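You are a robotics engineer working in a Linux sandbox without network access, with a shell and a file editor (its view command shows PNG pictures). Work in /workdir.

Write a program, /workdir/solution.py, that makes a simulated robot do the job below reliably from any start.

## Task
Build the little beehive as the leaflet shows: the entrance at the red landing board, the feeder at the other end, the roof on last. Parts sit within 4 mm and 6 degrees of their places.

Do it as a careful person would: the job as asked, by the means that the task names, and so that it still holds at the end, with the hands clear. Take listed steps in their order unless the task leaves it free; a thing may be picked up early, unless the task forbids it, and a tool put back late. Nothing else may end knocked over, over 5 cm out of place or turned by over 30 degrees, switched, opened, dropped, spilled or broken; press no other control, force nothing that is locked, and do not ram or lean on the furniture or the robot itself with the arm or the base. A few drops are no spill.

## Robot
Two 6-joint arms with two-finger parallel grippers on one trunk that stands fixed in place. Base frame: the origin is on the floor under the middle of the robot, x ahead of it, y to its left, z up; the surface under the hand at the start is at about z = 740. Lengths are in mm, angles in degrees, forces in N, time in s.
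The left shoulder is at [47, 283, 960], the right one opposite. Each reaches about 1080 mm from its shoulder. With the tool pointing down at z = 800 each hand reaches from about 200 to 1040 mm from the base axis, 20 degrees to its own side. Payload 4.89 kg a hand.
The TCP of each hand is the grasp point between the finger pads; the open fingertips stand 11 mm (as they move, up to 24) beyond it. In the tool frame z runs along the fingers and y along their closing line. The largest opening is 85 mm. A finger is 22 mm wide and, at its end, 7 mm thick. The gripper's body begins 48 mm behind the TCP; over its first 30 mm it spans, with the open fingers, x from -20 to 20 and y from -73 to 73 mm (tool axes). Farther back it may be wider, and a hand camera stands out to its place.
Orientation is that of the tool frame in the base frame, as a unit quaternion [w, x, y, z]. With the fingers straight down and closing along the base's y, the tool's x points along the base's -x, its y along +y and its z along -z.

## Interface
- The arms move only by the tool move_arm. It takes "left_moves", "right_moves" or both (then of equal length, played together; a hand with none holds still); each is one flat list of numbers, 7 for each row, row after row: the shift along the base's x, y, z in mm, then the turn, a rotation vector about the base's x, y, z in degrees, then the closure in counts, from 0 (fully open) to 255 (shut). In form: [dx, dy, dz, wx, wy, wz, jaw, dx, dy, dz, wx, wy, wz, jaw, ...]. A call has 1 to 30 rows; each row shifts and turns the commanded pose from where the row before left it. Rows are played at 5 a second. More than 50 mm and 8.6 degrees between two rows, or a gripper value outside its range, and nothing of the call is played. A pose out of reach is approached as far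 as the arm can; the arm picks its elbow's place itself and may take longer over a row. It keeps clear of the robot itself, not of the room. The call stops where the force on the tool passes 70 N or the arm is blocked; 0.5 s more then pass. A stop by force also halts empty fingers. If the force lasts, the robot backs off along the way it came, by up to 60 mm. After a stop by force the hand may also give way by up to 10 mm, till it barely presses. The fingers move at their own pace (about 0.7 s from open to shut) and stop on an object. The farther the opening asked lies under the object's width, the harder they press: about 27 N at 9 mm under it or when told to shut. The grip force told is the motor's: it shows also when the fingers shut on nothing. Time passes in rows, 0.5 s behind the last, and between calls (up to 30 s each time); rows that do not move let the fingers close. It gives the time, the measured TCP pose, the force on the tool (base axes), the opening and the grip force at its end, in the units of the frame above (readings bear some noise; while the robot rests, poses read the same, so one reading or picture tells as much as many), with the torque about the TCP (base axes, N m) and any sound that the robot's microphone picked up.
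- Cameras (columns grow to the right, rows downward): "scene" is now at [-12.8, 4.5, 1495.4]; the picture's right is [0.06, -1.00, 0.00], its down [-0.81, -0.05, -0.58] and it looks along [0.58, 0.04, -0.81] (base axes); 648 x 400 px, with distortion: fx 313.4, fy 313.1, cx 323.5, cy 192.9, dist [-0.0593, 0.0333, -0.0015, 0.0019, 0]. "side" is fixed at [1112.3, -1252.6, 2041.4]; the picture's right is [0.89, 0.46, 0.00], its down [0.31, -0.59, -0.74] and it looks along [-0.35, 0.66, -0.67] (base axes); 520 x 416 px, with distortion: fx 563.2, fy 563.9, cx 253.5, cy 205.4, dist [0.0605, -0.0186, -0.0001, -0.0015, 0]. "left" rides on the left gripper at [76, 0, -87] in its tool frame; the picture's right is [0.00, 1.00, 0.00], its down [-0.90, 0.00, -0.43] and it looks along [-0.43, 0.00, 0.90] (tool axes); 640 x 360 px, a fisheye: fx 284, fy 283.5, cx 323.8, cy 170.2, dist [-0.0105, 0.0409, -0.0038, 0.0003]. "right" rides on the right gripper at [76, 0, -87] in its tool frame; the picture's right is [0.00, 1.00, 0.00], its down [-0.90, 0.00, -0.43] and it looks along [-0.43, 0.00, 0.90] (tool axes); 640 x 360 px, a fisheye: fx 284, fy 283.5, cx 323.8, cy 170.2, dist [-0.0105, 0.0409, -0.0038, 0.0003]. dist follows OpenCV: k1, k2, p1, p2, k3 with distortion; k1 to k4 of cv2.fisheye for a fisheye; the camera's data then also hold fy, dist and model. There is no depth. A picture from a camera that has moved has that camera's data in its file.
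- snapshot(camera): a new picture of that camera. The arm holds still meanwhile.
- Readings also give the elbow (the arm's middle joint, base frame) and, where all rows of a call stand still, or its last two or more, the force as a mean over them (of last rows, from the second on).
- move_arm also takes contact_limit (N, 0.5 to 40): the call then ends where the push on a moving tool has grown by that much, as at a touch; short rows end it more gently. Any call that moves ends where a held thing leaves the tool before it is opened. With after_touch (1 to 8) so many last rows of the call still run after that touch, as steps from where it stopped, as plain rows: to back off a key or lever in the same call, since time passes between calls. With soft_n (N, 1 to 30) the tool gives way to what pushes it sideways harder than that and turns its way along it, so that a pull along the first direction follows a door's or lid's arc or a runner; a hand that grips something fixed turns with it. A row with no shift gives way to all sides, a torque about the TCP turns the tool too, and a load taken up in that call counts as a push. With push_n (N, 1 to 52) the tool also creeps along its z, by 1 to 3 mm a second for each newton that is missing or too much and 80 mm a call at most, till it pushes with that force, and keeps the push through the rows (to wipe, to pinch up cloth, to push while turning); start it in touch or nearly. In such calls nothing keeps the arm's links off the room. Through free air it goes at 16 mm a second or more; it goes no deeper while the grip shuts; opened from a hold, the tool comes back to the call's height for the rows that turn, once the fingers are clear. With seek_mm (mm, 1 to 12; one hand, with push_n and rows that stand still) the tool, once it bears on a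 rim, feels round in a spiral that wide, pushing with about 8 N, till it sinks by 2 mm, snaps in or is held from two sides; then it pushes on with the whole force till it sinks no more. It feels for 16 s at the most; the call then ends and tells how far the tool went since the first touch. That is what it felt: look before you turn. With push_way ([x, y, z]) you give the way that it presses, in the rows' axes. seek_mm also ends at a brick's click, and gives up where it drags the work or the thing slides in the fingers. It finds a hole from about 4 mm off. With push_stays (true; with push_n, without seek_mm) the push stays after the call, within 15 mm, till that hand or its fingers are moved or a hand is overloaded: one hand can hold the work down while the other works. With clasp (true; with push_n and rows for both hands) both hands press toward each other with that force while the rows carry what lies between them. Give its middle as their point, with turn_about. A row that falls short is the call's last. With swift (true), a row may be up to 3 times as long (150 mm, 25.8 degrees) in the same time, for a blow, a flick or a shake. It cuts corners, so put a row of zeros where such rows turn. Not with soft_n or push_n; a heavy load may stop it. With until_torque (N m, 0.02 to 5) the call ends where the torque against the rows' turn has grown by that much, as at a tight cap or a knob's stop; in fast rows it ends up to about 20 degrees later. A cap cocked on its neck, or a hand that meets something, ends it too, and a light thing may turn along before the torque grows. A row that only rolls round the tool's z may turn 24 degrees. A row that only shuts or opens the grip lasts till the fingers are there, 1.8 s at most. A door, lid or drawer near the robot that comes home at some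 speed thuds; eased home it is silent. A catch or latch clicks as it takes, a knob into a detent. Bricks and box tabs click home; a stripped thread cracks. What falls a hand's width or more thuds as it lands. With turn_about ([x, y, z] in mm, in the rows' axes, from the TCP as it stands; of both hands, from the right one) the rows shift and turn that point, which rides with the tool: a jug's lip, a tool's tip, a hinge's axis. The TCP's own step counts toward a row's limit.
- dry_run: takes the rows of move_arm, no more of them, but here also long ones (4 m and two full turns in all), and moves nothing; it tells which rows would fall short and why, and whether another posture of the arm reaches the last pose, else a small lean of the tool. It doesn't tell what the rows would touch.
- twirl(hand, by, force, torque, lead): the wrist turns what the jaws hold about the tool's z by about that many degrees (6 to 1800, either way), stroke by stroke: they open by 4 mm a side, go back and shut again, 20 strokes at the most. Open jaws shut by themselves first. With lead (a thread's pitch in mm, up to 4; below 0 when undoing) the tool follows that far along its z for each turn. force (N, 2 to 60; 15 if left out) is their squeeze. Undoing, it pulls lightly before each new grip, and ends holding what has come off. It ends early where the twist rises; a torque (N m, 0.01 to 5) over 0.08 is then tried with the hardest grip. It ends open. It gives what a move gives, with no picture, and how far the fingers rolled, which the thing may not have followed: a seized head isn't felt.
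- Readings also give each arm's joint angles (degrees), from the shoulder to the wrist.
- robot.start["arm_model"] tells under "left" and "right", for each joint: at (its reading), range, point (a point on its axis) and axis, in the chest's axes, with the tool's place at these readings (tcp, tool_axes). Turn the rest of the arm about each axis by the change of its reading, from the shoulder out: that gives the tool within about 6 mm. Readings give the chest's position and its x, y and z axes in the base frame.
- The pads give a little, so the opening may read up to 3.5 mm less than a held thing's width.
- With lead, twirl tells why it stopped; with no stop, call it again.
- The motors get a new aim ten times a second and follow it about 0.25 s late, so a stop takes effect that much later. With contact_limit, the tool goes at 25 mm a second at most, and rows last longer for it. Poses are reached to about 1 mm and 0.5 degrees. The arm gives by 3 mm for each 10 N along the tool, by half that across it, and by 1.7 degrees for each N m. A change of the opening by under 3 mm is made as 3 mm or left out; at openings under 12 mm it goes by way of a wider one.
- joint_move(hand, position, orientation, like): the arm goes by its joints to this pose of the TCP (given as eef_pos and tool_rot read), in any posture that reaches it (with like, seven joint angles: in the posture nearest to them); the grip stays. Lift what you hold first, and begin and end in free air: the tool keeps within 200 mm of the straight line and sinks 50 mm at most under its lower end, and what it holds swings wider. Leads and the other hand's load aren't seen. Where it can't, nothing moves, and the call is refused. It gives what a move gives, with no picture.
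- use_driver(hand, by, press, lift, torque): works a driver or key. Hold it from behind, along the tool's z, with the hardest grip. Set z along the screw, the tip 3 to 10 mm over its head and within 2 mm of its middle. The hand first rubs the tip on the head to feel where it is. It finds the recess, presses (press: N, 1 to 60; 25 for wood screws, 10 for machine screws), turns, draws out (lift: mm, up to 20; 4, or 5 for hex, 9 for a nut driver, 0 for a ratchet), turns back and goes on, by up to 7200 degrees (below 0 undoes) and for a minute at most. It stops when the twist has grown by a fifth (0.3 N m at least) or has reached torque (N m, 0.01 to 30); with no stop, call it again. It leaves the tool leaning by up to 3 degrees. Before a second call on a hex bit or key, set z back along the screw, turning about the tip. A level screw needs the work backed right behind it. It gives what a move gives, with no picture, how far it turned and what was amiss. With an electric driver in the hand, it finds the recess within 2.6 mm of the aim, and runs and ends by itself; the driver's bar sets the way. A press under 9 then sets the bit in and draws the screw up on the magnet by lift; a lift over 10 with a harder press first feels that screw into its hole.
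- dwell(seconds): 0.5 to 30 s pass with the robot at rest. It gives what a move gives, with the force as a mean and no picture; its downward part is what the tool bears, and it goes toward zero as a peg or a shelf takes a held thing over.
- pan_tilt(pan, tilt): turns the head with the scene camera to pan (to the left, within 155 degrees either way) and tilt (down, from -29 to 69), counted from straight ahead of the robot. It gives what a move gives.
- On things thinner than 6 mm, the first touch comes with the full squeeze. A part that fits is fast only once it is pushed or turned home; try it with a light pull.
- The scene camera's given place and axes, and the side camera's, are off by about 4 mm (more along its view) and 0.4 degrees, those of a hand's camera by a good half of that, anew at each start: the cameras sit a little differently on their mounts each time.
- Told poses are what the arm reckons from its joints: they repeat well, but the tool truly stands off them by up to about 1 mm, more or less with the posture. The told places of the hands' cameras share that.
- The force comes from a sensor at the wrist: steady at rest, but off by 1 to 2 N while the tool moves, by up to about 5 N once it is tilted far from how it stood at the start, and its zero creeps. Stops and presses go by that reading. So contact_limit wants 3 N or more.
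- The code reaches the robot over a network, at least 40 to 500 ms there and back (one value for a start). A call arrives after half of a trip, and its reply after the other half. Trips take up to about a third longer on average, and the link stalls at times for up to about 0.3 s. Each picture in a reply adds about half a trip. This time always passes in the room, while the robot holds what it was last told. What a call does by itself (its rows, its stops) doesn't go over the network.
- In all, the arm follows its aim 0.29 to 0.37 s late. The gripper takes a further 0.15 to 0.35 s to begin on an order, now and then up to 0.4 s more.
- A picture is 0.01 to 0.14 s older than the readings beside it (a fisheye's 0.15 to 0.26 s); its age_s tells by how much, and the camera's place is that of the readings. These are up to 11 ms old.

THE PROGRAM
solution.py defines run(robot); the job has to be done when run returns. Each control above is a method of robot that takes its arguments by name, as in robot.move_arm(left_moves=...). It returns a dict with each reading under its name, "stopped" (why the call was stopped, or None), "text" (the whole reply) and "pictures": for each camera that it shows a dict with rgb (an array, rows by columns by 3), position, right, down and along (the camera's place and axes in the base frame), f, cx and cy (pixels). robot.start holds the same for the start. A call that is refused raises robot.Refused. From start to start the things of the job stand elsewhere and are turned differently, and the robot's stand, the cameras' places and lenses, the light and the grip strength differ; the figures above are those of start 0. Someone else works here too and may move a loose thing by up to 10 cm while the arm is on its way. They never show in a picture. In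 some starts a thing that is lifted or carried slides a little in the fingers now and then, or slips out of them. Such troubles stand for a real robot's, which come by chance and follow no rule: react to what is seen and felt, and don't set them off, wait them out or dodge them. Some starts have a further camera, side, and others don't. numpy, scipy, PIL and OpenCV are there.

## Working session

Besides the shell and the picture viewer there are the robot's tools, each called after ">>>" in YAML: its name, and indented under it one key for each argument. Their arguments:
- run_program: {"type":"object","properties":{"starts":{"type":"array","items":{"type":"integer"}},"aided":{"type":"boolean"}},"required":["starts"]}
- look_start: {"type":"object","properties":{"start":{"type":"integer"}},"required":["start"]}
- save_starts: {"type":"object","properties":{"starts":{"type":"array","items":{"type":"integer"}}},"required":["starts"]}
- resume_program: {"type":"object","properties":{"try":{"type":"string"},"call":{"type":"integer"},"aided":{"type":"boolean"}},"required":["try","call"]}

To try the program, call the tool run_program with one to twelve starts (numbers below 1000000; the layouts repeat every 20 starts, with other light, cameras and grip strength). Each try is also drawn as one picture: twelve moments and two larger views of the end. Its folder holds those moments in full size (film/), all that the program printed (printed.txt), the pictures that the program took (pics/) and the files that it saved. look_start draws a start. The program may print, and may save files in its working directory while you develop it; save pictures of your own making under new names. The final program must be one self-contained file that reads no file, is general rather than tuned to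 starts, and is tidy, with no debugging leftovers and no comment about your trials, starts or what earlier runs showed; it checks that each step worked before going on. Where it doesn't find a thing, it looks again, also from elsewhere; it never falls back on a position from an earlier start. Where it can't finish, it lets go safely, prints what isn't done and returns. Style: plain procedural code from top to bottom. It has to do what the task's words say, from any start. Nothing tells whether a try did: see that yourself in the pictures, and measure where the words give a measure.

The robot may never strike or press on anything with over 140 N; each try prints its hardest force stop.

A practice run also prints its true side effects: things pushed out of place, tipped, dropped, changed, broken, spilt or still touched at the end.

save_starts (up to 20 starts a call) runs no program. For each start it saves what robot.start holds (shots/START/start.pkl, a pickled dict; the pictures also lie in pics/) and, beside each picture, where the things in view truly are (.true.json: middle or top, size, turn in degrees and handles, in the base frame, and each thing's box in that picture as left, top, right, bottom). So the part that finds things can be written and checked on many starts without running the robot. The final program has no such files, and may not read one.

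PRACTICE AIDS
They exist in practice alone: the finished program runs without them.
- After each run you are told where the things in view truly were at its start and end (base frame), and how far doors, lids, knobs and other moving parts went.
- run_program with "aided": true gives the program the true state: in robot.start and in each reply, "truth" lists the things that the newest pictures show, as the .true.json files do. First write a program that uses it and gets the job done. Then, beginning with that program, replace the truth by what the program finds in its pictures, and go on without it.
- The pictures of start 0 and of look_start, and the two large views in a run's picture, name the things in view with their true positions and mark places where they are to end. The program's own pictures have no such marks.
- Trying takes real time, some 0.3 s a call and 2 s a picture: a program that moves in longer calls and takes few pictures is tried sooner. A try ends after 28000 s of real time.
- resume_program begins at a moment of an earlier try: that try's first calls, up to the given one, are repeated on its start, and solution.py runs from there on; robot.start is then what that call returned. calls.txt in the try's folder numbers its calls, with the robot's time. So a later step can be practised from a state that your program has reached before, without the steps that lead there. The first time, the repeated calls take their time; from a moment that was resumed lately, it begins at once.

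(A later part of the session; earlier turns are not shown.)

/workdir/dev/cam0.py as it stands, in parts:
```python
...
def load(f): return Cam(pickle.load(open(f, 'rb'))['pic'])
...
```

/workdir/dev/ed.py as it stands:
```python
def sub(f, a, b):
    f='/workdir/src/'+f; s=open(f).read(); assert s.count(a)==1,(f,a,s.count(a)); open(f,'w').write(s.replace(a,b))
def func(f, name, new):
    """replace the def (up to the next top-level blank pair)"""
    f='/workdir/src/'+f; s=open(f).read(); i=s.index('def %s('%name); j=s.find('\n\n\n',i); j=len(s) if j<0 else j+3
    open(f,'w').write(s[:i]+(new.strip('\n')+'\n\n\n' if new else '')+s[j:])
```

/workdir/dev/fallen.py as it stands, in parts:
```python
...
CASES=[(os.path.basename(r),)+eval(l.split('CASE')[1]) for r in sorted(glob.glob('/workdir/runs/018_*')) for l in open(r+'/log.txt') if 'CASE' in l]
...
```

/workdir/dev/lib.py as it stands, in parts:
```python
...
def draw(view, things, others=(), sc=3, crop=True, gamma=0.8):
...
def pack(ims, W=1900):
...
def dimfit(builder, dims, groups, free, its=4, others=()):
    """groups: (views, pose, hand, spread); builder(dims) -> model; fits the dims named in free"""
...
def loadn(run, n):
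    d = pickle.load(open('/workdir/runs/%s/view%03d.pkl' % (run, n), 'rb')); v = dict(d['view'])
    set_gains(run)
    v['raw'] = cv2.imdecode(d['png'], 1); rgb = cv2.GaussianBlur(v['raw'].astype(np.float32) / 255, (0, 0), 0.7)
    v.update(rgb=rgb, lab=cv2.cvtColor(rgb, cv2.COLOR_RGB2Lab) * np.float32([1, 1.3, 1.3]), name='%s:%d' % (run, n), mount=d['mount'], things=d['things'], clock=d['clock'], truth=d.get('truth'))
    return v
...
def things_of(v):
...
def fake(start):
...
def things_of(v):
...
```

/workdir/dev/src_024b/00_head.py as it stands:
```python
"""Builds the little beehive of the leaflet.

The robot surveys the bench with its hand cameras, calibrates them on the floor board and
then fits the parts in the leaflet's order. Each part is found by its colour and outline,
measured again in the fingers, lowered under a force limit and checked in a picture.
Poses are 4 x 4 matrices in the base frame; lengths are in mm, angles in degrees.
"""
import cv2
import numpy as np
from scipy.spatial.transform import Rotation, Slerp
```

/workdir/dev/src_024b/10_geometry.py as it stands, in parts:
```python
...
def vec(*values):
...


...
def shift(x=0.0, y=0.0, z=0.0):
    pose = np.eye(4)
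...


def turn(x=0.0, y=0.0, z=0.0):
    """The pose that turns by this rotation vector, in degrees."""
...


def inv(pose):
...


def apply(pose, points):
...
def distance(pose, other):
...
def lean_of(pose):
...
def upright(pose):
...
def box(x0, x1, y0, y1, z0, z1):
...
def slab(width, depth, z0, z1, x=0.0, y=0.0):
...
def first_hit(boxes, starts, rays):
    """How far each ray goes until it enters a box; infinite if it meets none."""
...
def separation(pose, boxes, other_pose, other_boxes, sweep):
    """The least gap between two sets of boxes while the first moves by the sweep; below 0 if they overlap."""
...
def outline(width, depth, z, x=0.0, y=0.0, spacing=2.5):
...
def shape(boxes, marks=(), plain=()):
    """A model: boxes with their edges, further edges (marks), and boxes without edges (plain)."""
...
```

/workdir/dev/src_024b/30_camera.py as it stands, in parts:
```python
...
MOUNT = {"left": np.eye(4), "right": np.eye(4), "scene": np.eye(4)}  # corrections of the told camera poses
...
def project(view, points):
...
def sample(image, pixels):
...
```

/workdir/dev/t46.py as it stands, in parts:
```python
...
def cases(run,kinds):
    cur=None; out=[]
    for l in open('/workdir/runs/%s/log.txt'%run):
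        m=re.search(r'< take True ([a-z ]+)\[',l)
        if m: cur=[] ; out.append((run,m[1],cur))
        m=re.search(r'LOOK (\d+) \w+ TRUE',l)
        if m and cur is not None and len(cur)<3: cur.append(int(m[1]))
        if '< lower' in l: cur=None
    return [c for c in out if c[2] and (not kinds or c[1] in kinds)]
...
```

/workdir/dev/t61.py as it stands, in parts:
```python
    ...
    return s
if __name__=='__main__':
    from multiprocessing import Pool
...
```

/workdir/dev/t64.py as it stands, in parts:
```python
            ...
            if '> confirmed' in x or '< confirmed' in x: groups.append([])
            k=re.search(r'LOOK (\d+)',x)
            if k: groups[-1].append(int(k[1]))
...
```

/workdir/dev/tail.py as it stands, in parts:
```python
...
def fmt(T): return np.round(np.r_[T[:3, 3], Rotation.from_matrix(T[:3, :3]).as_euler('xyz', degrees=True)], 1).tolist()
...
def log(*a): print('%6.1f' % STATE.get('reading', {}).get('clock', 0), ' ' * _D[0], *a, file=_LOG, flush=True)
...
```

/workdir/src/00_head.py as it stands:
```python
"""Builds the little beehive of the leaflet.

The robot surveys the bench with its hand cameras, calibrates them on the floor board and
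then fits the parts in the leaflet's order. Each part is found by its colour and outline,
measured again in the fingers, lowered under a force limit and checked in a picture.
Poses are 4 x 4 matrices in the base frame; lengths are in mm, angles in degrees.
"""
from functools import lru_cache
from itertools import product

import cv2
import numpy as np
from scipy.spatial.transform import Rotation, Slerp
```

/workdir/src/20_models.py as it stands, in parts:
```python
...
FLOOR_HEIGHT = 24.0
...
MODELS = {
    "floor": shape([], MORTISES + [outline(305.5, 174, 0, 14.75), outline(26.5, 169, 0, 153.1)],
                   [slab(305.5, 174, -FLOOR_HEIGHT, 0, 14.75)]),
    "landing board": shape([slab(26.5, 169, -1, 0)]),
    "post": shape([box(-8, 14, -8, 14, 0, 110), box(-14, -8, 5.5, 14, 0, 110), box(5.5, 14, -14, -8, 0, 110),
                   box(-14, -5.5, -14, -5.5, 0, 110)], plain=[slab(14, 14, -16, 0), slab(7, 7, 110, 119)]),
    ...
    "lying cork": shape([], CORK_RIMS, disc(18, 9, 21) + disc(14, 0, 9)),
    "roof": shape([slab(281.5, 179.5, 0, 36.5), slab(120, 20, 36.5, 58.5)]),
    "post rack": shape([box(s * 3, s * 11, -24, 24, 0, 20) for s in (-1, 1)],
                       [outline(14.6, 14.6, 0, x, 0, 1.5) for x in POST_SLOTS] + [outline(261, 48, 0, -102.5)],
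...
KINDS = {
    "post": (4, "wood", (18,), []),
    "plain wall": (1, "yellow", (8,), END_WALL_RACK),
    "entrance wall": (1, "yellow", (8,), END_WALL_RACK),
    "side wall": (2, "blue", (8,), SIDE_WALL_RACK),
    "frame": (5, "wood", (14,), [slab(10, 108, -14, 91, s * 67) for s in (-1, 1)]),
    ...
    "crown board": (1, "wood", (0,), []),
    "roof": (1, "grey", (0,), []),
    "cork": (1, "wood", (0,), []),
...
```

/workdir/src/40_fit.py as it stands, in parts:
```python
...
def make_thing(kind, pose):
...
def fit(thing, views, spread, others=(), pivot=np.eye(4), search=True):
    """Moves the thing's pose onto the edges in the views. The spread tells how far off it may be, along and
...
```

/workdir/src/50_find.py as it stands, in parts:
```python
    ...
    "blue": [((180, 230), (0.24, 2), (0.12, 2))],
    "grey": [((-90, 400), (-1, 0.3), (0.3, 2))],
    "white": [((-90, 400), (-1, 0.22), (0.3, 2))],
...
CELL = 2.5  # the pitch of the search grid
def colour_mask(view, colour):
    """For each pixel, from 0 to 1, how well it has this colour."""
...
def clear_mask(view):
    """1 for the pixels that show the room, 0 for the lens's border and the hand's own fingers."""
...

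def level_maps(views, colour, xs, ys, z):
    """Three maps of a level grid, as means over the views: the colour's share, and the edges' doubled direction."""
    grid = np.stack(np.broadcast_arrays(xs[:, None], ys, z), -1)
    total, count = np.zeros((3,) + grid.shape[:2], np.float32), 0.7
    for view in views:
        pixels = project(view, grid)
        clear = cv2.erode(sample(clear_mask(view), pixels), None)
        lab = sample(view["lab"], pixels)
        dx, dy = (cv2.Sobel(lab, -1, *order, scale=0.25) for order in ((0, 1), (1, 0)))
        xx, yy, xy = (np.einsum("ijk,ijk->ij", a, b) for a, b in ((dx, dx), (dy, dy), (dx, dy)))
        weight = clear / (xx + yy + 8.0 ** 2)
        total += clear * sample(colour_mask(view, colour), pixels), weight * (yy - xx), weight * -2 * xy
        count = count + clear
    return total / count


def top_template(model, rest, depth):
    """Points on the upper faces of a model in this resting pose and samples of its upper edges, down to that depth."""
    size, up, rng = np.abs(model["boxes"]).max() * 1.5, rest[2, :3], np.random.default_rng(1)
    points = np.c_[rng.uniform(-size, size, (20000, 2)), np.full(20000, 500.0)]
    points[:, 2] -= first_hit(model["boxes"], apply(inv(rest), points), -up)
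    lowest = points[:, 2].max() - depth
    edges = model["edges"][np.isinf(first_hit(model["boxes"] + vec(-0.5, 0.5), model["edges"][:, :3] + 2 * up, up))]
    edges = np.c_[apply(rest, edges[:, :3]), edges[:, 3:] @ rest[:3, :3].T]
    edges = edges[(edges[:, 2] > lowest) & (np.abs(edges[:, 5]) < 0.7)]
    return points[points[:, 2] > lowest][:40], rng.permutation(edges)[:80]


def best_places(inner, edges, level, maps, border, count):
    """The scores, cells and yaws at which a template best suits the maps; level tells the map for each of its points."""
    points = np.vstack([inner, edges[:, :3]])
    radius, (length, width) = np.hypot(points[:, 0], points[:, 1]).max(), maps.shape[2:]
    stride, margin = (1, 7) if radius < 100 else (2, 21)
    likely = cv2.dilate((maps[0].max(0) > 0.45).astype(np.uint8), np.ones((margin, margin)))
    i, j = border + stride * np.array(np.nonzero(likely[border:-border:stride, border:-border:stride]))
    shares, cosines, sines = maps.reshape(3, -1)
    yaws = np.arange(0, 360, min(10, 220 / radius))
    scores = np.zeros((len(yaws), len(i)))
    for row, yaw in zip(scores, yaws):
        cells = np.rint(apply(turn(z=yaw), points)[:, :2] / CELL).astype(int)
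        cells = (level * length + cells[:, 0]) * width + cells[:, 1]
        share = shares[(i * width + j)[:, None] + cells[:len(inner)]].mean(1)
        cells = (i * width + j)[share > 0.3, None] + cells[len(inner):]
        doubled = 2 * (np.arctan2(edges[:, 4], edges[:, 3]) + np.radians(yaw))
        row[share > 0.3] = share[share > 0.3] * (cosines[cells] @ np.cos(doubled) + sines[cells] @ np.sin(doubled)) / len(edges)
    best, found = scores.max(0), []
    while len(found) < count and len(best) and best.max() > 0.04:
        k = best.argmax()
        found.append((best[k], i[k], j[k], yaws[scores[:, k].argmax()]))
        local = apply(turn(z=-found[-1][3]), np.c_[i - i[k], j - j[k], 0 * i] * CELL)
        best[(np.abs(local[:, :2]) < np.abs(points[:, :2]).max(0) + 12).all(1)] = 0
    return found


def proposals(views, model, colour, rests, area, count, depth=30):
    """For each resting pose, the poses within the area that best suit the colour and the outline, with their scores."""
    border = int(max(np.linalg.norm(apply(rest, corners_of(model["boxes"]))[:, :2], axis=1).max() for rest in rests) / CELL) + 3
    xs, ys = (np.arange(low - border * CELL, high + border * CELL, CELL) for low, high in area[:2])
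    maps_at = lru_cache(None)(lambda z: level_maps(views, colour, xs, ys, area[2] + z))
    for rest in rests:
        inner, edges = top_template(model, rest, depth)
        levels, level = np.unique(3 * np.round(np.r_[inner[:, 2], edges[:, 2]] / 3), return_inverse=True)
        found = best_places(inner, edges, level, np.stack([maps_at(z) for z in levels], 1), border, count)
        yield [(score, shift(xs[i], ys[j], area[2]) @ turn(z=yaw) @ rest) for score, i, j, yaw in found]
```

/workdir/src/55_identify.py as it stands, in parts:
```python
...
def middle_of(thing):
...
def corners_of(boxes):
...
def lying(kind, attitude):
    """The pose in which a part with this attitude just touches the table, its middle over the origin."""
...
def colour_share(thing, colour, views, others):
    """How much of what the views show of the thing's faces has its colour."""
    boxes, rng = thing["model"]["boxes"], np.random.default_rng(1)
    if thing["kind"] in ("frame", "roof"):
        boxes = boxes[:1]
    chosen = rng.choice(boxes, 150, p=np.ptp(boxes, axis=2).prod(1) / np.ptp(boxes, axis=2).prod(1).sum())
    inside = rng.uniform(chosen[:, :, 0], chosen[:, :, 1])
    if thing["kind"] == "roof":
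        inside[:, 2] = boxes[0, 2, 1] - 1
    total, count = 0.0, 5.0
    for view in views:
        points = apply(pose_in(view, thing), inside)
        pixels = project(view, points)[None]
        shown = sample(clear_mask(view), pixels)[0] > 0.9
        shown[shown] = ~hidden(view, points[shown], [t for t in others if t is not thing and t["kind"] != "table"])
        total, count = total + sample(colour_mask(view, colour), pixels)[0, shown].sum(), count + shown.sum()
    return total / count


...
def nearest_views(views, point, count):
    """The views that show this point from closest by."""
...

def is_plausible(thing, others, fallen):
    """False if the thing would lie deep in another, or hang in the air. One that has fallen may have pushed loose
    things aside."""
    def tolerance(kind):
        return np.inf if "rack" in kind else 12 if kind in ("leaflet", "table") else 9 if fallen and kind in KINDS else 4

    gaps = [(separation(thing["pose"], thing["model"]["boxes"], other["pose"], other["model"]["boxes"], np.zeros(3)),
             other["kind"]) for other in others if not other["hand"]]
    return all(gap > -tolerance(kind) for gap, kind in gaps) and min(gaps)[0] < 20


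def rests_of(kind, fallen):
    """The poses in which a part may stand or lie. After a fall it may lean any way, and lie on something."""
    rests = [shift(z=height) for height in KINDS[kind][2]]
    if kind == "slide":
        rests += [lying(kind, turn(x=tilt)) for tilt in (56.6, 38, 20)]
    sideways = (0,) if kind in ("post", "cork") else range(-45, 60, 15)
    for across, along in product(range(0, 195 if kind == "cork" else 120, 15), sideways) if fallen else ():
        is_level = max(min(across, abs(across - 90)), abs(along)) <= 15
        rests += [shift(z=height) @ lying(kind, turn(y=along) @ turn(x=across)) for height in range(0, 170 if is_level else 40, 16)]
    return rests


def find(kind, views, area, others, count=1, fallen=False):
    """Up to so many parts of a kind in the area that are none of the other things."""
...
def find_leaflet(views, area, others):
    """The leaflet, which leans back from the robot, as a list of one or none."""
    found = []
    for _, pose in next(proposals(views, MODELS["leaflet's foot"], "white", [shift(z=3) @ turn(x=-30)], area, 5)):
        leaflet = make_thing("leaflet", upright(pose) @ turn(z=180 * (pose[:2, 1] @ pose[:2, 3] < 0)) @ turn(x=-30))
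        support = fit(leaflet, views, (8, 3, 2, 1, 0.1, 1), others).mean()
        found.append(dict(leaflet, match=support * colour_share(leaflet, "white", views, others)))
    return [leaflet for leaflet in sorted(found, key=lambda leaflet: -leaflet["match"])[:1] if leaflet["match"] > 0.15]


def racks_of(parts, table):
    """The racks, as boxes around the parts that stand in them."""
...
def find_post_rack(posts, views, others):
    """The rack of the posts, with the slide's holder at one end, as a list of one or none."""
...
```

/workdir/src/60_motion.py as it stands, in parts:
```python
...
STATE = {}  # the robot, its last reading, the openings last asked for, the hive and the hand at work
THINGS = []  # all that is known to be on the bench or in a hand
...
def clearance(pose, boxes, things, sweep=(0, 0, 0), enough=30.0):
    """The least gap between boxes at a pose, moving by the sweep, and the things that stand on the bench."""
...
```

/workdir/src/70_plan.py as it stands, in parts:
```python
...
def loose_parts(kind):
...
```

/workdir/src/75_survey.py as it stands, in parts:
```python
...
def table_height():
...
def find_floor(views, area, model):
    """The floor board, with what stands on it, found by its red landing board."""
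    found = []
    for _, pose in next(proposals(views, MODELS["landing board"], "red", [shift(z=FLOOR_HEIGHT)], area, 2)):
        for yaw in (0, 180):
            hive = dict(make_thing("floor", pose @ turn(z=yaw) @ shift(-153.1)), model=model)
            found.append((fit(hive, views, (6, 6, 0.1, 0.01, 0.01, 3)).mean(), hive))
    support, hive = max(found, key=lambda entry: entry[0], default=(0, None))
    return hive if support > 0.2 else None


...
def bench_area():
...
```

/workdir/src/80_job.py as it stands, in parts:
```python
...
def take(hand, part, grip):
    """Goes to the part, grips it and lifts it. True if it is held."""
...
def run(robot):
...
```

View /workdir/v/a.png

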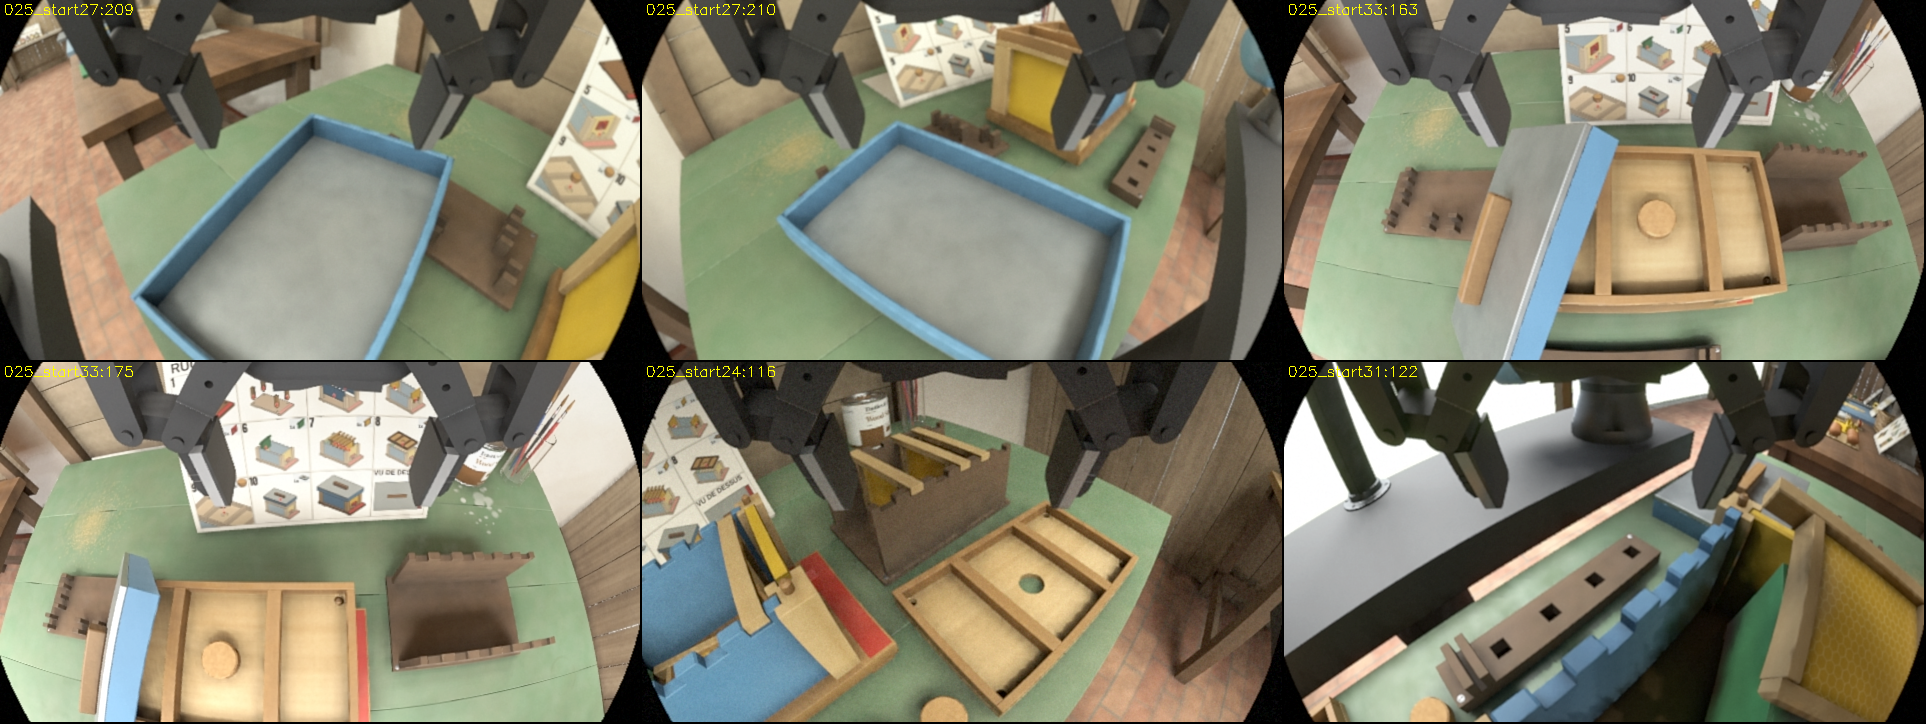

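```bash
cd /workdir; cp -r src dev/src_025; cat dev/ed.py; cat > /tmp/e1.py <<'E'
exec(open('/workdir/dev/ed.py').read())
func('50_find.py','top_template','''def top_template(model, rest, depth):
    """Points on the upper faces of a model in this resting pose and samples of its upper edges, down to that depth."""
    corners, up, rng = apply(rest, corners_of(model["boxes"])), rest[2, :3], np.random.default_rng(1)
    top = corners[:, 2].max()
    points = np.c_[rng.uniform(corners.min(0), corners.max(0), (400, 3))[:, :2], np.full(400, top)]
    points[:, 2] -= first_hit(model["boxes"], apply(inv(rest), points), -up)
    edges = model["edges"][np.isinf(first_hit(model["boxes"] + vec(-0.5, 0.5), model["edges"][:, :3] + 2 * up, up))]
    edges = np.c_[apply(rest, edges[:, :3]), edges[:, 3:] @ rest[:3, :3].T]
    edges = edges[(edges[:, 2] > top - depth) & (np.abs(edges[:, 5]) < 0.7)]
    return points[points[:, 2] > top - depth][:40], rng.permutation(edges)[:80]
''')
func('50_find.py','level_maps','''def level_maps(views, colour, xs, ys, heights):
    """Maps of a level grid at each height, as means over the views: the colour's share, and the edges' doubled
    direction as a complex number."""
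    shares, directions = (np.zeros((len(heights), len(xs), len(ys)), kind) for kind in (np.float32, np.complex64))
    for share, direction, z in zip(shares, directions, heights):
        grid, count = np.stack(np.broadcast_arrays(xs[:, None], ys, z), -1), 0.7
        for view in views:
            pixels = project(view, grid)
            clear = cv2.erode(sample(clear_mask(view), pixels), None)
            lab = sample(view["lab"], pixels)
            dx, dy = (cv2.Sobel(lab, -1, *order, scale=0.25) for order in ((0, 1), (1, 0)))
            xx, yy, xy = (np.einsum("ijk,ijk->ij", a, b) for a, b in ((dx, dx), (dy, dy), (dx, dy)))
            share += clear * sample(colour_mask(view, colour), pixels)
            direction += clear * (yy - xx - 2j * xy) / (xx + yy + 8.0 ** 2)
            count = count + clear
        share /= count
        direction /= count
    return shares, directions
''')
func('50_find.py','best_places','''def best_places(inner, edges, heights, shares, directions, border, count):
    """The scores, cells and yaws at which a template best suits the maps. A few of its points weed out most places."""
    points, (_, length, width) = np.vstack([inner, edges[:, :3]]), shares.shape
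    level, flat = np.abs(points[:, 2:] - heights).argmin(1), points[:, 0] + 1j * points[:, 1]
    stride, margin = (1, 7) if np.abs(flat).max() < 100 else (2, 21)
    likely = cv2.dilate((shares[np.unique(level)].max(0) > 0.45).astype(np.uint8), np.ones((margin, margin)))
    i, j = border + stride * np.array(np.nonzero(likely[border:-border:stride, border:-border:stride]))
    places, best, yaws = i * width + j, np.zeros(len(i)), np.zeros(len(i))
    for yaw in np.arange(0, 360, min(10, 220 / np.abs(flat).max())):
        turned = np.round(flat * np.exp(1j * np.radians(yaw)) / CELL)
        cells = ((level * length + turned.real) * width + turned.imag).astype(int)
        weights = np.exp(-2j * (np.arctan2(edges[:, 4], edges[:, 3]) + np.radians(yaw))).astype(np.complex64)
        kept = np.arange(len(i))
        for every in (8, 3, 1):
            share = shares.take(cells[:len(inner):every, None] + places[kept]).mean(0)
            kept, share = kept[share > 0.3], share[share > 0.3]
            score = share * (weights[::every] @ directions.take(cells[len(inner)::every, None] + places[kept])).real
            order = np.argsort(-score)[:20 + len(kept) // every]
            kept, score = kept[order], score[order] / len(edges)
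        yaws[kept[score > best[kept]]] = yaw
        best[kept] = np.maximum(best[kept], score)
    found = []
    while len(found) < count and best.max(initial=0) > 0.04:
        k = best.argmax()
        found.append((best[k], i[k], j[k], yaws[k]))
        local = apply(turn(z=-yaws[k]), np.c_[i - i[k], j - j[k], 0 * i] * CELL)
        best[(np.abs(local[:, :2]) < np.abs(points[:, :2]).max(0) + 12).all(1)] = 0
    return found
''')
func('50_find.py','proposals','''def proposals(views, model, colour, rests, area, count, depth=30):
    """For each resting pose, the poses within the area that best suit the colour and the outline, with their scores."""
    templates = [top_template(model, rest, depth) for rest in rests]
    points = np.vstack([rows[:, :3] for template in templates for rows in template])
    heights, border = 3 * np.unique(np.round(points[:, 2] / 3)), int(np.hypot(*points[:, :2].T).max() / CELL) + 3
    xs, ys = (np.arange(low - border * CELL, high + border * CELL, CELL) for low, high in area[:2])
    maps = level_maps(views, colour, xs, ys, area[2] + heights)
    return [[(score, shift(xs[i], ys[j], area[2]) @ turn(z=yaw) @ rest)
             for score, i, j, yaw in best_places(*template, heights, *maps, border, count)]
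            for rest, template in zip(rests, templates)]
''')
sub('00_head.py','from functools import lru_cache\n','')
sub('55_identify.py','next(proposals(views, MODELS["leaflet\'s foot"], "white", [shift(z=3) @ turn(x=-30)], area, 5))','proposals(views, MODELS["leaflet\'s foot"], "white", [shift(z=3) @ turn(x=-30)], area, 5)[0]')
sub('75_survey.py','next(proposals(views, MODELS["landing board"], "red", [shift(z=FLOOR_HEIGHT)], area, 2))','proposals(views, MODELS["landing board"], "red", [shift(z=FLOOR_HEIGHT)], area, 2)[0]')
func('55_identify.py','rests_of','''def rests_of(kind, fallen):
    """The poses in which a part may stand or lie. After a fall it may lean any way, and lie on something."""
    rests = [shift(z=height) for height in KINDS[kind][2]]
    if kind == "slide":
        rests += [lying(kind, turn(x=tilt)) for tilt in (56.6, 38, 20)]
    if fallen:
        for along in (0,) if kind in ("post", "cork") else range(-90, 91, 15):
            for across in np.linspace(0, 180, 1 + round(12 * np.cos(np.radians(along)))):
                rest = lying(kind, turn(y=along) @ turn(x=across))
                is_level = np.abs(rest[2, :3]).max() > 0.92
                rests += [shift(z=height) @ rest for height in range(0, 170 if is_level else 40, 16)]
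    return rests
''')
func('55_identify.py','is_plausible','''def is_plausible(thing, others, fallen):
    """False if the thing would lie deep in another, or hang in the air. One that has fallen may have pushed loose
    things aside."""
    def tolerance(kind):
        is_pushed = fallen and kind in KINDS and kind != thing["kind"]
        return np.inf if "rack" in kind else 12 if kind in ("leaflet", "table") else 9 if is_pushed else 4

    gaps = [(separation(thing["pose"], thing["model"]["boxes"], other["pose"], other["model"]["boxes"], np.zeros(3)),
             other["kind"]) for other in others if not other["hand"]]
    return all(gap > -tolerance(kind) for gap, kind in gaps) and min(gaps)[0] < 20
''')
E
python /tmp/e1.py; dev/build.sh dev/tail.py
cat > dev/t65.py <<'E'
exec(open('/workdir/dev/fallen.py').read())
FALLS=pickle.load(open('/workdir/dev/falls.pkl','rb'))
def setup(i):
    if i>=1000:
        c=CASES[i-1000]; c=dict(run=c[0],kind=c[1],groups=[list(range(c[2],c[3])),list(range(c[3],c[4]))],last=c[8],truth=dict(centre=c[5],yaw=c[6],tilt=c[7]),got=None)
    else: c=FALLS[i]
    hv=[loadn(c['run'],n) for n in c['groups'][0][:3]]
    fake(int(c['run'].split('start')[1])); MOUNT.update(hv[0]['mount']); THINGS[:]=things_of(hv[0])
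    STATE['hive']=[t for t in THINGS if t['kind']=='floor'][0]
    return c,hv
def area_at(x,y,r): return (x-r,x+r),(y-r,y+r),table_height()
E
cat > /tmp/p1.py <<'E'
exec(open('/workdir/dev/t65.py').read())
import cProfile,pstats
c,hv=setup(int(sys.argv[1])); print(len(rests_of(c['kind'],True)))
pr=cProfile.Profile(); pr.enable()
F=find(c['kind'],hv,area_at(*c['last'][:2],200),THINGS,4,True)
pr.disable(); print(c['truth'],[(fmt(p['pose']),round(p['match'],2)) for p in F])
pstats.Stats(pr).sort_stats('cumtime').print_stats(14)
E
python /tmp/p1.py 103 | cut -c1-170 | grep -v "^$" & python /tmp/p1.py 113 | cut -c1-370 | grep -v "^$"; wait
```

```text
def sub(f, a, b):
    f='/workdir/src/'+f; s=open(f).read(); assert s.count(a)==1,(f,a,s.count(a)); open(f,'w').write(s.replace(a,b))
def func(f, name, new):
    """replace the def (up to the next top-level blank pair)"""
    f='/workdir/src/'+f; s=open(f).read(); i=s.index('def %s('%name); j=s.find('\n\n\n',i); j=len(s) if j<0 else j+3
    open(f,'w').write(s[:i]+(new.strip('\n')+'\n\n\n' if new else '')+s[j:])
1831 solution.py
558
{'name': 'comb frame', 'centre': [630.0, 26.0, 772.0], 'size': [16.0, 144.0, 92.0], 'yaw': -48.0, 'tilt': 90, 'foot_top_z': [764.0, 780.0]} [([582.68, -216.9, 819.15, 95.
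         25151002 function calls (25133480 primitive calls) in 90.899 seconds
   Ordered by: cumulative time
   List reduced from 266 to 14 due to restriction <14>
   ncalls  tottime  percall  cumtime  percall filename:lineno(function)
        1    0.022    0.022   90.899   90.899 /workdir/src/55_identify.py:138(find)
        1    0.041    0.041   67.030   67.030 /workdir/src/50_find.py:111(proposals)
      558   22.362    0.040   64.379    0.115 /workdir/src/50_find.py:81(best_places)
   418362   25.175    0.000   25.175    0.000 {method 'take' of 'numpy.ndarray' objects}
     5265    0.153    0.000   15.334    0.003 /workdir/src/55_identify.py:112(is_plausible)
   100066    3.956    0.000   15.069    0.000 /workdir/src/10_geometry.py:84(separation)
       60    0.001    0.000    8.357    0.139 /workdir/src/55_identify.py:90(identify)
17628/108    0.004    0.000    8.349    0.077 {built-in method builtins.max}
       60    0.000    0.000    8.349    0.139 /workdir/src/55_identify.py:100(<lambda>)
       60    0.003    0.000    8.348    0.139 /workdir/src/55_identify.py:39(measure)
       60    0.058    0.001    7.813    0.130 /workdir/src/40_fit.py:113(fit)
  1333634    7.305    0.000    7.305    0.000 {method 'reduce' of 'numpy.ufunc' objects}
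558
None [([277.75, 94.7, 819.02, 67.12, -0.97, -89.57], np.float64(0.36))]
         18530898 function calls (18513376 primitive calls) in 107.240 seconds
   Ordered by: cumulative time
   List reduced from 266 to 14 due to restriction <14>
   ncalls  tottime  percall  cumtime  percall filename:lineno(function)
        1    0.013    0.013  107.240  107.240 /workdir/src/55_identify.py:138(find)
        1    0.026    0.026   77.893   77.893 /workdir/src/50_find.py:111(proposals)
      558   23.923    0.043   72.704    0.130 /workdir/src/50_find.py:81(best_places)
   827658   32.220    0.000   32.220    0.000 {method 'take' of 'numpy.ndarray' objects}
       60    0.001    0.000   23.160    0.386 /workdir/src/55_identify.py:90(identify)
17628/108    0.004    0.000   23.154    0.214 {built-in method builtins.max}
       60    0.000    0.000   23.154    0.386 /workdir/src/55_identify.py:100(<lambda>)
       60    0.003    0.000   23.153    0.386 /workdir/src/55_identify.py:39(measure)
       60    0.060    0.001   22.817    0.380 /workdir/src/40_fit.py:113(fit)
       60   14.789    0.246   18.895    0.315 /workdir/src/40_fit.py:87(search_step)
   909853    8.068    0.000    8.068    0.000 {method 'reduce' of 'numpy.ufunc' objects}
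   487343    0.305    0.000    6.458    0.000 {method 'mean' of 'numpy.ndarray' objects}
```

```bash
cd /workdir; cat > /tmp/e2.py <<'E'
exec(open('/workdir/dev/ed.py').read())
sub('55_identify.py','''    gaps = [(separation(thing["pose"], thing["model"]["boxes"], other["pose"], other["model"]["boxes"], np.zeros(3)),
             other["kind"]) for other in others if not other["hand"]]
    return all(gap > -tolerance(kind) for gap, kind in gaps) and min(gaps)[0] < 20
''','''    pose, boxes = thing["pose"], thing["model"]["boxes"]
    return (all(clearance(pose, boxes, [other]) > -tolerance(other["kind"]) for other in others)
            and clearance(pose, boxes, others) < 20)
''')
sub('20_models.py','''    "roof": shape([slab(281.5, 179.5, 0, 36.5), slab(120, 20, 36.5, 58.5)]),''','''    "roof": shape([slab(281.5, 179.5, 30.5, 36.5), slab(120, 20, 36.5, 58.5)]
                  + [slab(281.5, 6, 0, 36.5, 0, s * 86.75) for s in (-1, 1)] + [slab(6, 179.5, 0, 36.5, s * 137.75) for s in (-1, 1)]),''')
E
python /tmp/e2.py
cat > /tmp/p2.py <<'E'
exec(open('/workdir/dev/t65.py').read())
c,hv=setup(107); vs=[loadn(c['run'],n) for n in c['groups'][3]]+[loadn(c['run'],n) for n in (212,213,214)]
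MOUNT.update(vs[0]['mount'])
def b(d): return shape([slab(281.5, 179.5, d['in'], 36.5), slab(120, 20, 36.5, 58.5)]+[box(-140.75,140.75,s*(89.75-d['wy']),s*89.75,0,36.5) for s in (-1,1)]+[box(s*(140.75-d['wx']),s*140.75,-89.75,89.75,0,36.5) for s in (-1,1)])
P=shift(414,266,766)@turn(z=14)@turn(y=-3)@shift(z=36.5)@turn(x=180)
t=make_thing('roof',P); print(fit(t,vs,(4,4,4,3,3,2),THINGS).mean(),fit(t,vs,(2,2,2,1,1,1),THINGS).mean(),fmt(t['pose']))
th=dimfit(b,{'in':30.5,'wx':6.,'wy':6.},[(vs,t['pose'],None,(1,1,1,1,1,1))],['in','wx','wy'],others=THINGS)
cv2.imwrite('/workdir/v/a.png',pack([draw(v,th,THINGS,sc=1.4,crop=False) for v in vs[:4]]))
E
python /tmp/p2.py
```

```text
0.45624706245383573 0.45654238856288487 [411.98, 266.93, 802.1, 179.04, -3.39, 14.83]
{'in': '30.49+-1.50', 'wx': '7.21+-0.05', 'wy': '7.04+-0.04'}
  pose [411.76, 266.91, 802.34, 179.08, -3.37, 14.92]
```

View /workdir/v/a.png

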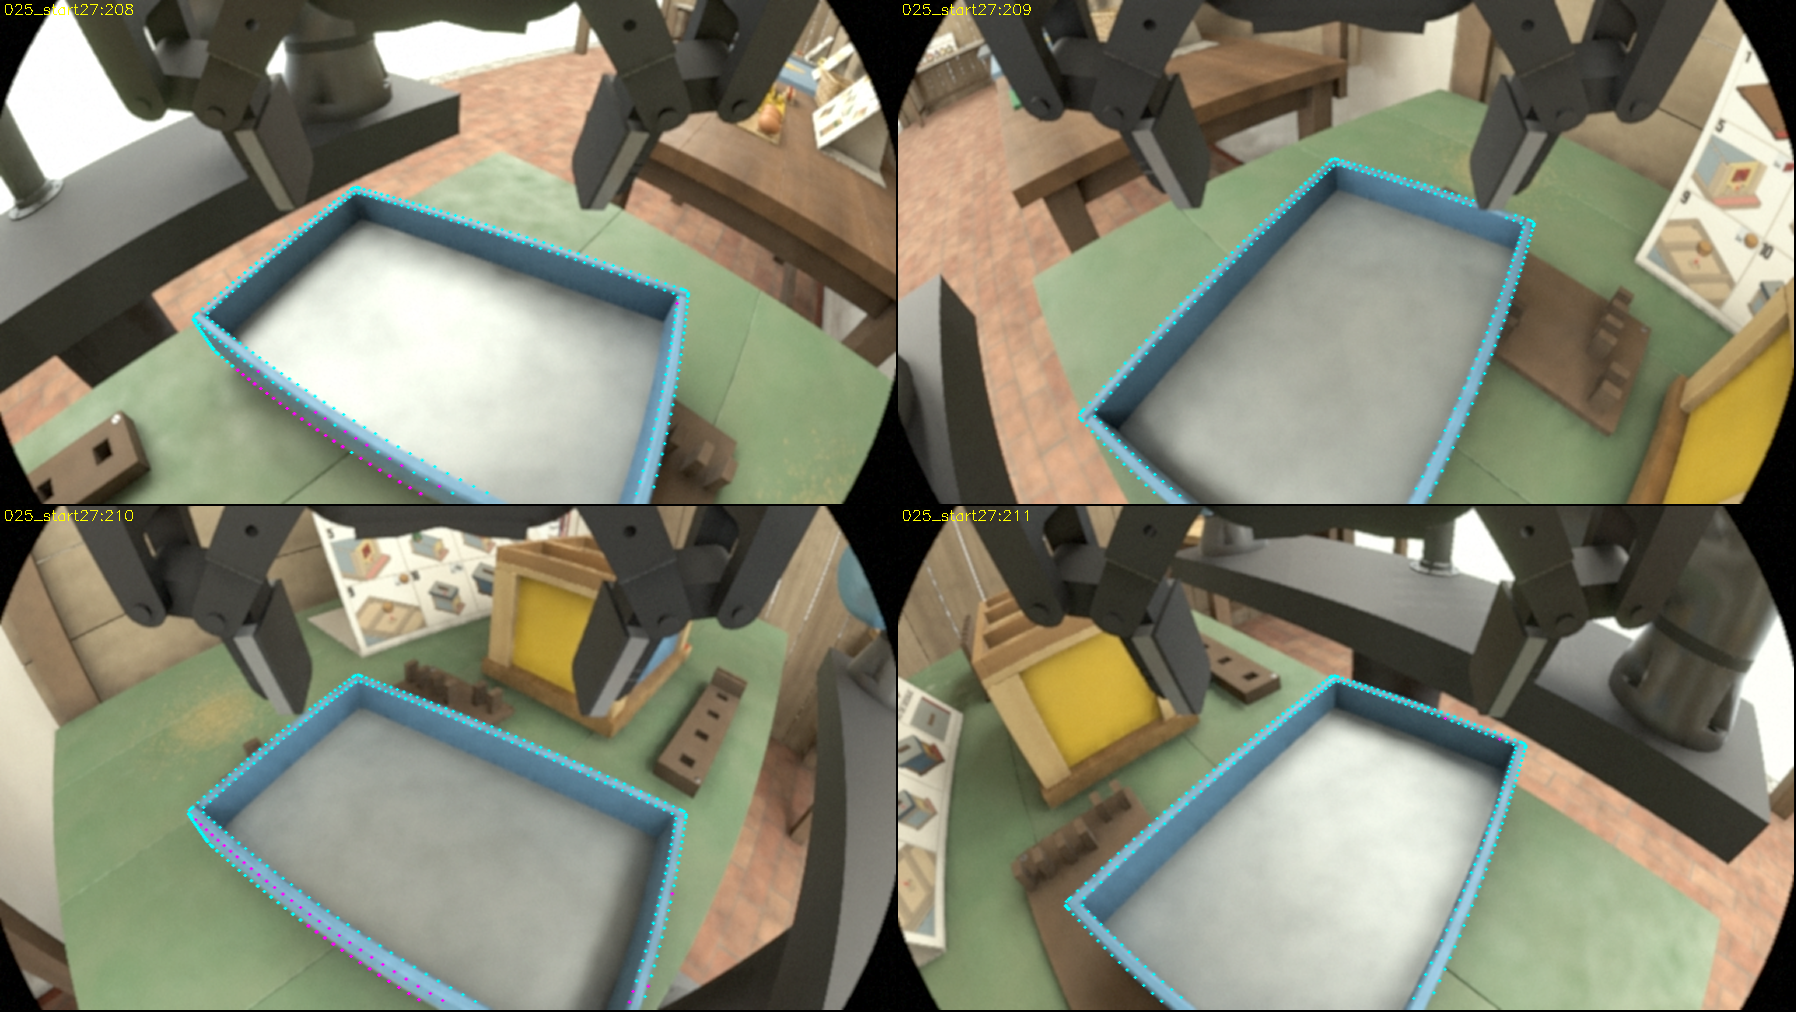

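```bash
cd /workdir; cat > /tmp/e3.py <<'E'
exec(open('/workdir/dev/ed.py').read())
sub('20_models.py','''    "roof": shape([slab(281.5, 179.5, 30.5, 36.5), slab(120, 20, 36.5, 58.5)]
                  + [slab(281.5, 6, 0, 36.5, 0, s * 86.75) for s in (-1, 1)] + [slab(6, 179.5, 0, 36.5, s * 137.75) for s in (-1, 1)]),''',
'''    "roof": shape([slab(281.5, 179.5, 30.5, 36.5), slab(120, 20, 36.5, 58.5)]
                  + [slab(281.5, 7, 0, 30.5, 0, s * 86.25) for s in (-1, 1)]
                  + [slab(7, 165.5, 0, 30.5, s * 137.25) for s in (-1, 1)], [outline(267.5, 165.5, 30.5)]),''')
sub('20_models.py','"roof": (1, "grey", (0,), []),','"roof": (1, "grey and blue", (0,), []),')
sub('50_find.py','''    "grey": [((-90, 400), (-1, 0.3), (0.3, 2))],''','''    "grey and blue": [((-90, 400), (-1, 0.3), (0.3, 2)), ((180, 230), (0.24, 2), (0.12, 2))],''')
sub('55_identify.py','''    if thing["kind"] in ("frame", "roof"):
''','''    if thing["kind"] == "frame":  # only its top bar is sure to show no comb
''')
sub('55_identify.py','''    if thing["kind"] == "roof":
        inside[:, 2] = boxes[0, 2, 1] - 1
''','')
E
python /tmp/e3.py
cat > dev/t66.py <<'E'
exec(open('/workdir/dev/fallen.py').read())
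def one(run):
    L=open('/workdir/runs/%s/log.txt'%run).read(); n=int(re.findall(r'LOOK (\d+)',L[:L.index('< survey')])[-1])
    if n!=18: return run+' skip %d'%n
    ref=loadn(run,19); vs=[loadn(run,k) for k in range(1,19)]; fake(int(run.split('start')[1])); MOUNT.update(ref['mount']); old=things_of(ref)
    hive=STATE['hive']=things_of(vs[-1])[0]; hive['pose']=old[0]['pose']; THINGS[:]=[hive]; views=[vs[k] for k in (0,1,2,3,5,7,9,10,11,12,14,16)]; t=time.time()
    THINGS.append(make_thing("table", shift(z=table_height()))); THINGS.extend(find_leaflet(views, bench_area(), THINGS))
    for kind,(count,*_) in KINDS.items():
        parts=find(kind,views,bench_area(),THINGS,count); THINGS.extend(parts+racks_of(parts,table_height()))
    THINGS.extend(find_post_rack(loose_parts("post"), views, THINGS)); s='%s %.0fs '%(run,time.time()-t)
    for kind in list(KINDS)+['leaflet','post rack']:
        a=[t for t in old if t['kind']==kind]; b=loose_parts(kind)
        d=max([min([np.linalg.norm(middle_of(p)-middle_of(q)) for q in b],default=99) for p in a],default=0)
        if len(a)!=len(b) or d>1.5 or kind=='roof': s+='[%s %d>%d d%.1f m%.2f>%.2f]'%(kind,len(a),len(b),d,min([p['match'] for p in a],default=0),min([p['match'] for p in b],default=0))
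    f=find_floor(vs[7:9],bench_area(),MODELS['floor']); s+=' floor %.1f'%(distance(f['pose'],hive['pose']) if f else 99)
    return s
if __name__=='__main__':
    from multiprocessing import Pool
    runs=[os.path.basename(r) for p in sys.argv[1:] for r in sorted(glob.glob('/workdir/runs/%s_start*'%p))]
    with Pool(2) as P:
        for s in P.imap(one,runs,1): print(s,flush=True)
E
python dev/t66.py 021 022
```

```text
021_start60 25s [roof 1>1 d0.0 m0.53>0.53] floor 1.1
021_start61 24s [roof 1>1 d0.0 m0.57>0.57][leaflet 1>1 d47.3 m0.52>0.30] floor 0.6
021_start62 22s [roof 1>1 d0.0 m0.65>0.65] floor 0.6
021_start63 21s [roof 1>1 d0.0 m0.61>0.61] floor 0.2
021_start64 22s [roof 1>1 d0.0 m0.57>0.57] floor 0.3
021_start66 23s [roof 1>1 d0.0 m0.58>0.58][leaflet 1>1 d20.1 m0.28>0.20] floor 0.3
021_start67 24s [roof 1>1 d0.0 m0.50>0.50] floor 1.2
021_start69 21s [roof 1>1 d0.0 m0.54>0.54] floor 1.0
021_start71 21s [roof 1>1 d0.0 m0.54>0.54] floor 1.4
021_start73 22s [roof 1>1 d0.0 m0.52>0.52][leaflet 1>1 d21.9 m0.30>0.33] floor 0.6
021_start78 22s [roof 1>1 d0.0 m0.59>0.59] floor 0.6
021_start79 21s [roof 1>1 d0.0 m0.55>0.55][leaflet 1>1 d24.6 m0.36>0.30] floor 0.4
022_start100 23s [roof 1>1 d0.0 m0.57>0.57] floor 0.7
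022_start101 22s [roof 1>1 d0.0 m0.60>0.60] floor 0.5
022_start102 23s [roof 1>1 d0.0 m0.61>0.61] floor 0.8
022_start105 21s [roof 1>1 d0.0 m0.54>0.54] floor 0.5
022_start108 19s [roof 1>1 d0.0 m0.56>0.56] floor 0.5
022_start112 21s [roof 1>1 d0.0 m0.55>0.55][leaflet 1>1 d21.8 m0.48>0.27] floor 1.1
022_start114 20s [roof 1>1 d0.0 m0.60>0.60][leaflet 1>1 d22.5 m0.30>0.50] floor 0.7
022_start117 19s [roof 1>1 d0.1 m0.59>0.60] floor 0.2
022_start63 19s [roof 1>1 d0.0 m0.62>0.62] floor 0.4
022_start64 21s [roof 1>1 d0.0 m0.58>0.58] floor 0.3
022_start71 18s [roof 1>1 d0.0 m0.53>0.53] floor 1.5
022_start79 20s [roof 1>1 d0.0 m0.55>0.55][leaflet 1>1 d22.9 m0.46>0.29] floor 0.4
```

```bash
cd /workdir; cat > /tmp/e4.py <<'E'
exec(open('/workdir/dev/ed.py').read())
func('55_identify.py','find_leaflet','''def find_leaflet(views, area, others):
    """The leaflet, which leans back from the robot, as a list of one or none."""
    found, feet = [], proposals(views, MODELS["leaflet's foot"], "white", [shift(z=3) @ turn(x=-30)], area, 5)[0]
    for (_, pose), aside in product(feet, (-44, -22, 0, 22, 44)):
        facing = upright(pose) @ turn(z=180 * (pose[:2, 1] @ pose[:2, 3] < 0))
        leaflet = make_thing("leaflet", facing @ shift(aside) @ turn(x=-30))
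        support = fit(leaflet, views, (6, 3, 2, 1, 0.1, 1), others).mean()
        found.append(dict(leaflet, match=support * colour_share(leaflet, "white", views, others)))
    return [leaflet for leaflet in sorted(found, key=lambda leaflet: -leaflet["match"])[:1] if leaflet["match"] > 0.15]
''')
E
python /tmp/e4.py
cat > dev/t67.py <<'E'
exec(open('/workdir/dev/t65.py').read())
def desc(p,c):
    t=c['truth']
    return '[%.2f off %s lean %.0f]'%(p['match'],'%.0f'%np.linalg.norm(middle_of(p)-t['centre']) if t else np.round(middle_of(p)).tolist(),lean_of(p['pose']))
def one(i):
    c,hv=setup(i); t=time.time(); kind=c['kind']; tr=c['truth']
    F=find(kind,hv,area_at(*c['last'][:2],200),THINGS,4,True)
    s='%d %s %s tilt %s (%.0fs) '%(i,c['run'].replace('_start','_'),kind,tr and tr['tilt'],time.time()-t)+''.join(desc(p,c) for p in F)
    mid=vec(*tr['centre']) if tr else middle_of(F[0]) if F else None
    for g in c['groups'][1:] if mid is not None else []:
        if not 2<=len(g)<=4: continue
        vs=[loadn(c['run'],n) for n in g]; aim=apply(vs[0]['tool'],(0,0,140))
        if np.linalg.norm(aim[:2]-mid[:2])>60: continue
        t=time.time(); G=find(kind,vs+nearest_views(hv,mid,1),area_at(*aim[:2],60),THINGS,2,True)
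        s+=' CLOSE(%.0fs) '%(time.time()-t)+''.join(desc(p,c) for p in G); break
    return s
if __name__=='__main__':
    from multiprocessing import Pool
    with Pool(2) as P:
        for s in P.imap(one,[int(a) for a in sys.argv[1:]],1): print(s,flush=True)
E
(python dev/t67.py 107 113 96 93 108 110 103 109 111 98 0 95 76 92 70 85 84 87 60 83 101 > /tmp/o67a.txt 2>&1 &) ; python dev/t61.py | cut -c1-3000; sleep 560; cat /tmp/o67a.txt
```

```text
0 018_start13 post 75 True | 1 018_start13 post 84 True | 2 018_start13 cork -1 True | 3 018_start13 plain wall 5 True | 4 018_start13 side wall 0 False | 5 018_start13 frame 0 False | 6 018_start13 feeder 0 False | 7 018_start15 post 0 False | 8 018_start15 post 97 True | 9 018_start15 cork -1 True | 10 018_start15 plain wall 87 True | 11 018_start15 side wall 111 True | 12 018_start15 frame 0 False | 13 018_start15 feeder 3 True | 14 018_start18 post 0 False | 15 018_start18 post 90 True | 16 018_start18 cork -1 True | 17 018_start18 entrance wall 74 True | 18 018_start19 post 0 False | 19 018_start19 post 23 True | 20 018_start19 cork -1 True | 21 018_start19 plain wall 14 True | 22 018_start19 side wall 0 False | 23 018_start19 frame 4 True | 24 018_start19 feeder 0 False | 25 018_start2 post 90 False | 26 018_start2 post 90 True | 27 018_start2 entrance wall 87 True | 28 018_start2 side wall 0 False | 29 018_start2 frame 0 False | 30 018_start2 feeder 0 False | 31 018_start3 post 0 False | 32 018_start3 post 87 True | 33 018_start3 cork -1 True | 34 018_start3 entrance wall 93 True | 35 018_start3 frame 0 False | 36 018_start3 feeder 0 False | 37 018_start4 post 0 False | 38 018_start4 post 0 False | 39 018_start4 cork -1 True | 40 018_start4 entrance wall 5 True | 41 018_start4 side wall 0 False | 42 018_start4 frame 0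 False | 43 018_start4 feeder 0 False | 44 018_start5 post 0 False | 45 018_start5 post 102 True | 46 018_start5 cork -1 True | 47 018_start5 plain wall 0 False | 48 018_start5 side wall 0 False | 49 018_start5 frame 0 False | 50 018_start5 feeder 0 False | 51 018_start6 post 25 True | 52 018_start6 post 85 True | 53 018_start6 cork -1 True | 54 018_start6 entrance wall 86 True | 55 018_start6 side wall 0 False | 56 018_start6 frame 0 False | 57 018_start6 feeder 0 False | 58 018_start7 post 0 False | 59 018_start7 post 0 False | 60 018_start7 cork -1 True | 61 018_start7 entrance wall 86 True | 62 018_start7 side wall 8 True | 63 018_start7 frame 0 False | 64 018_start7 feeder 4 True | 65 022_start63 plain wall 88 True | 66 021_start63 post 15 True | 67 020_start11 side wall 90 True | 68 020_start4 side wall 69 True | 69 020_start6 side wall 91 True | 70 020_start7 side wall 28 True | 
107 025_27 roof tilt None (89s) [0.57 off [414.0, 267.0, 773.0] lean 177] CLOSE(53s) [0.51 off [414.0, 267.0, 773.0] lean 176]
113 025_33 roof tilt None (91s) [0.52 off [401.0, 269.0, 866.0] lean 48][0.50 off [270.0, 117.0, 866.0] lean 119]
96 025_20 roof tilt None (96s) [0.64 off [393.0, 321.0, 769.0] lean 1][0.27 off [357.0, 294.0, 871.0] lean 105] CLOSE(53s) [0.48 off [393.0, 321.0, 770.0] lean 0]
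93 025_20 feeder tilt 90 (25s) [0.39 off 6 lean 86] CLOSE(31s) [0.34 off 1 lean 89]
108 025_31 feeder tilt 76 (22s) [0.46 off 2 lean 74]
110 025_33 feeder tilt 76 (25s) [0.50 off 1 lean 75] CLOSE(19s) [0.31 off 7 lean 165]
103 025_24 frame tilt 90 (75s) [0.43 off 262 lean 93][0.38 off 153 lean 82][0.32 off 62 lean 177]
109 025_31 frame tilt 75 (79s) [0.43 off 194 lean 77][0.41 off 269 lean 9][0.40 off 1 lean 74][0.35 off 133 lean 2]
111 025_33 frame tilt 90 (117s) [0.50 off 2 lean 90][0.39 off 250 lean 9][0.36 off 308 lean 88][0.31 off 254 lean 12] CLOSE(38s) [0.39 off 1 lean 90]
98 025_23 frame tilt 0 (108s) [0.67 off 3 lean 3]
0 016_42 feeder tilt 90 (25s) [0.53 off 1 lean 89]
```

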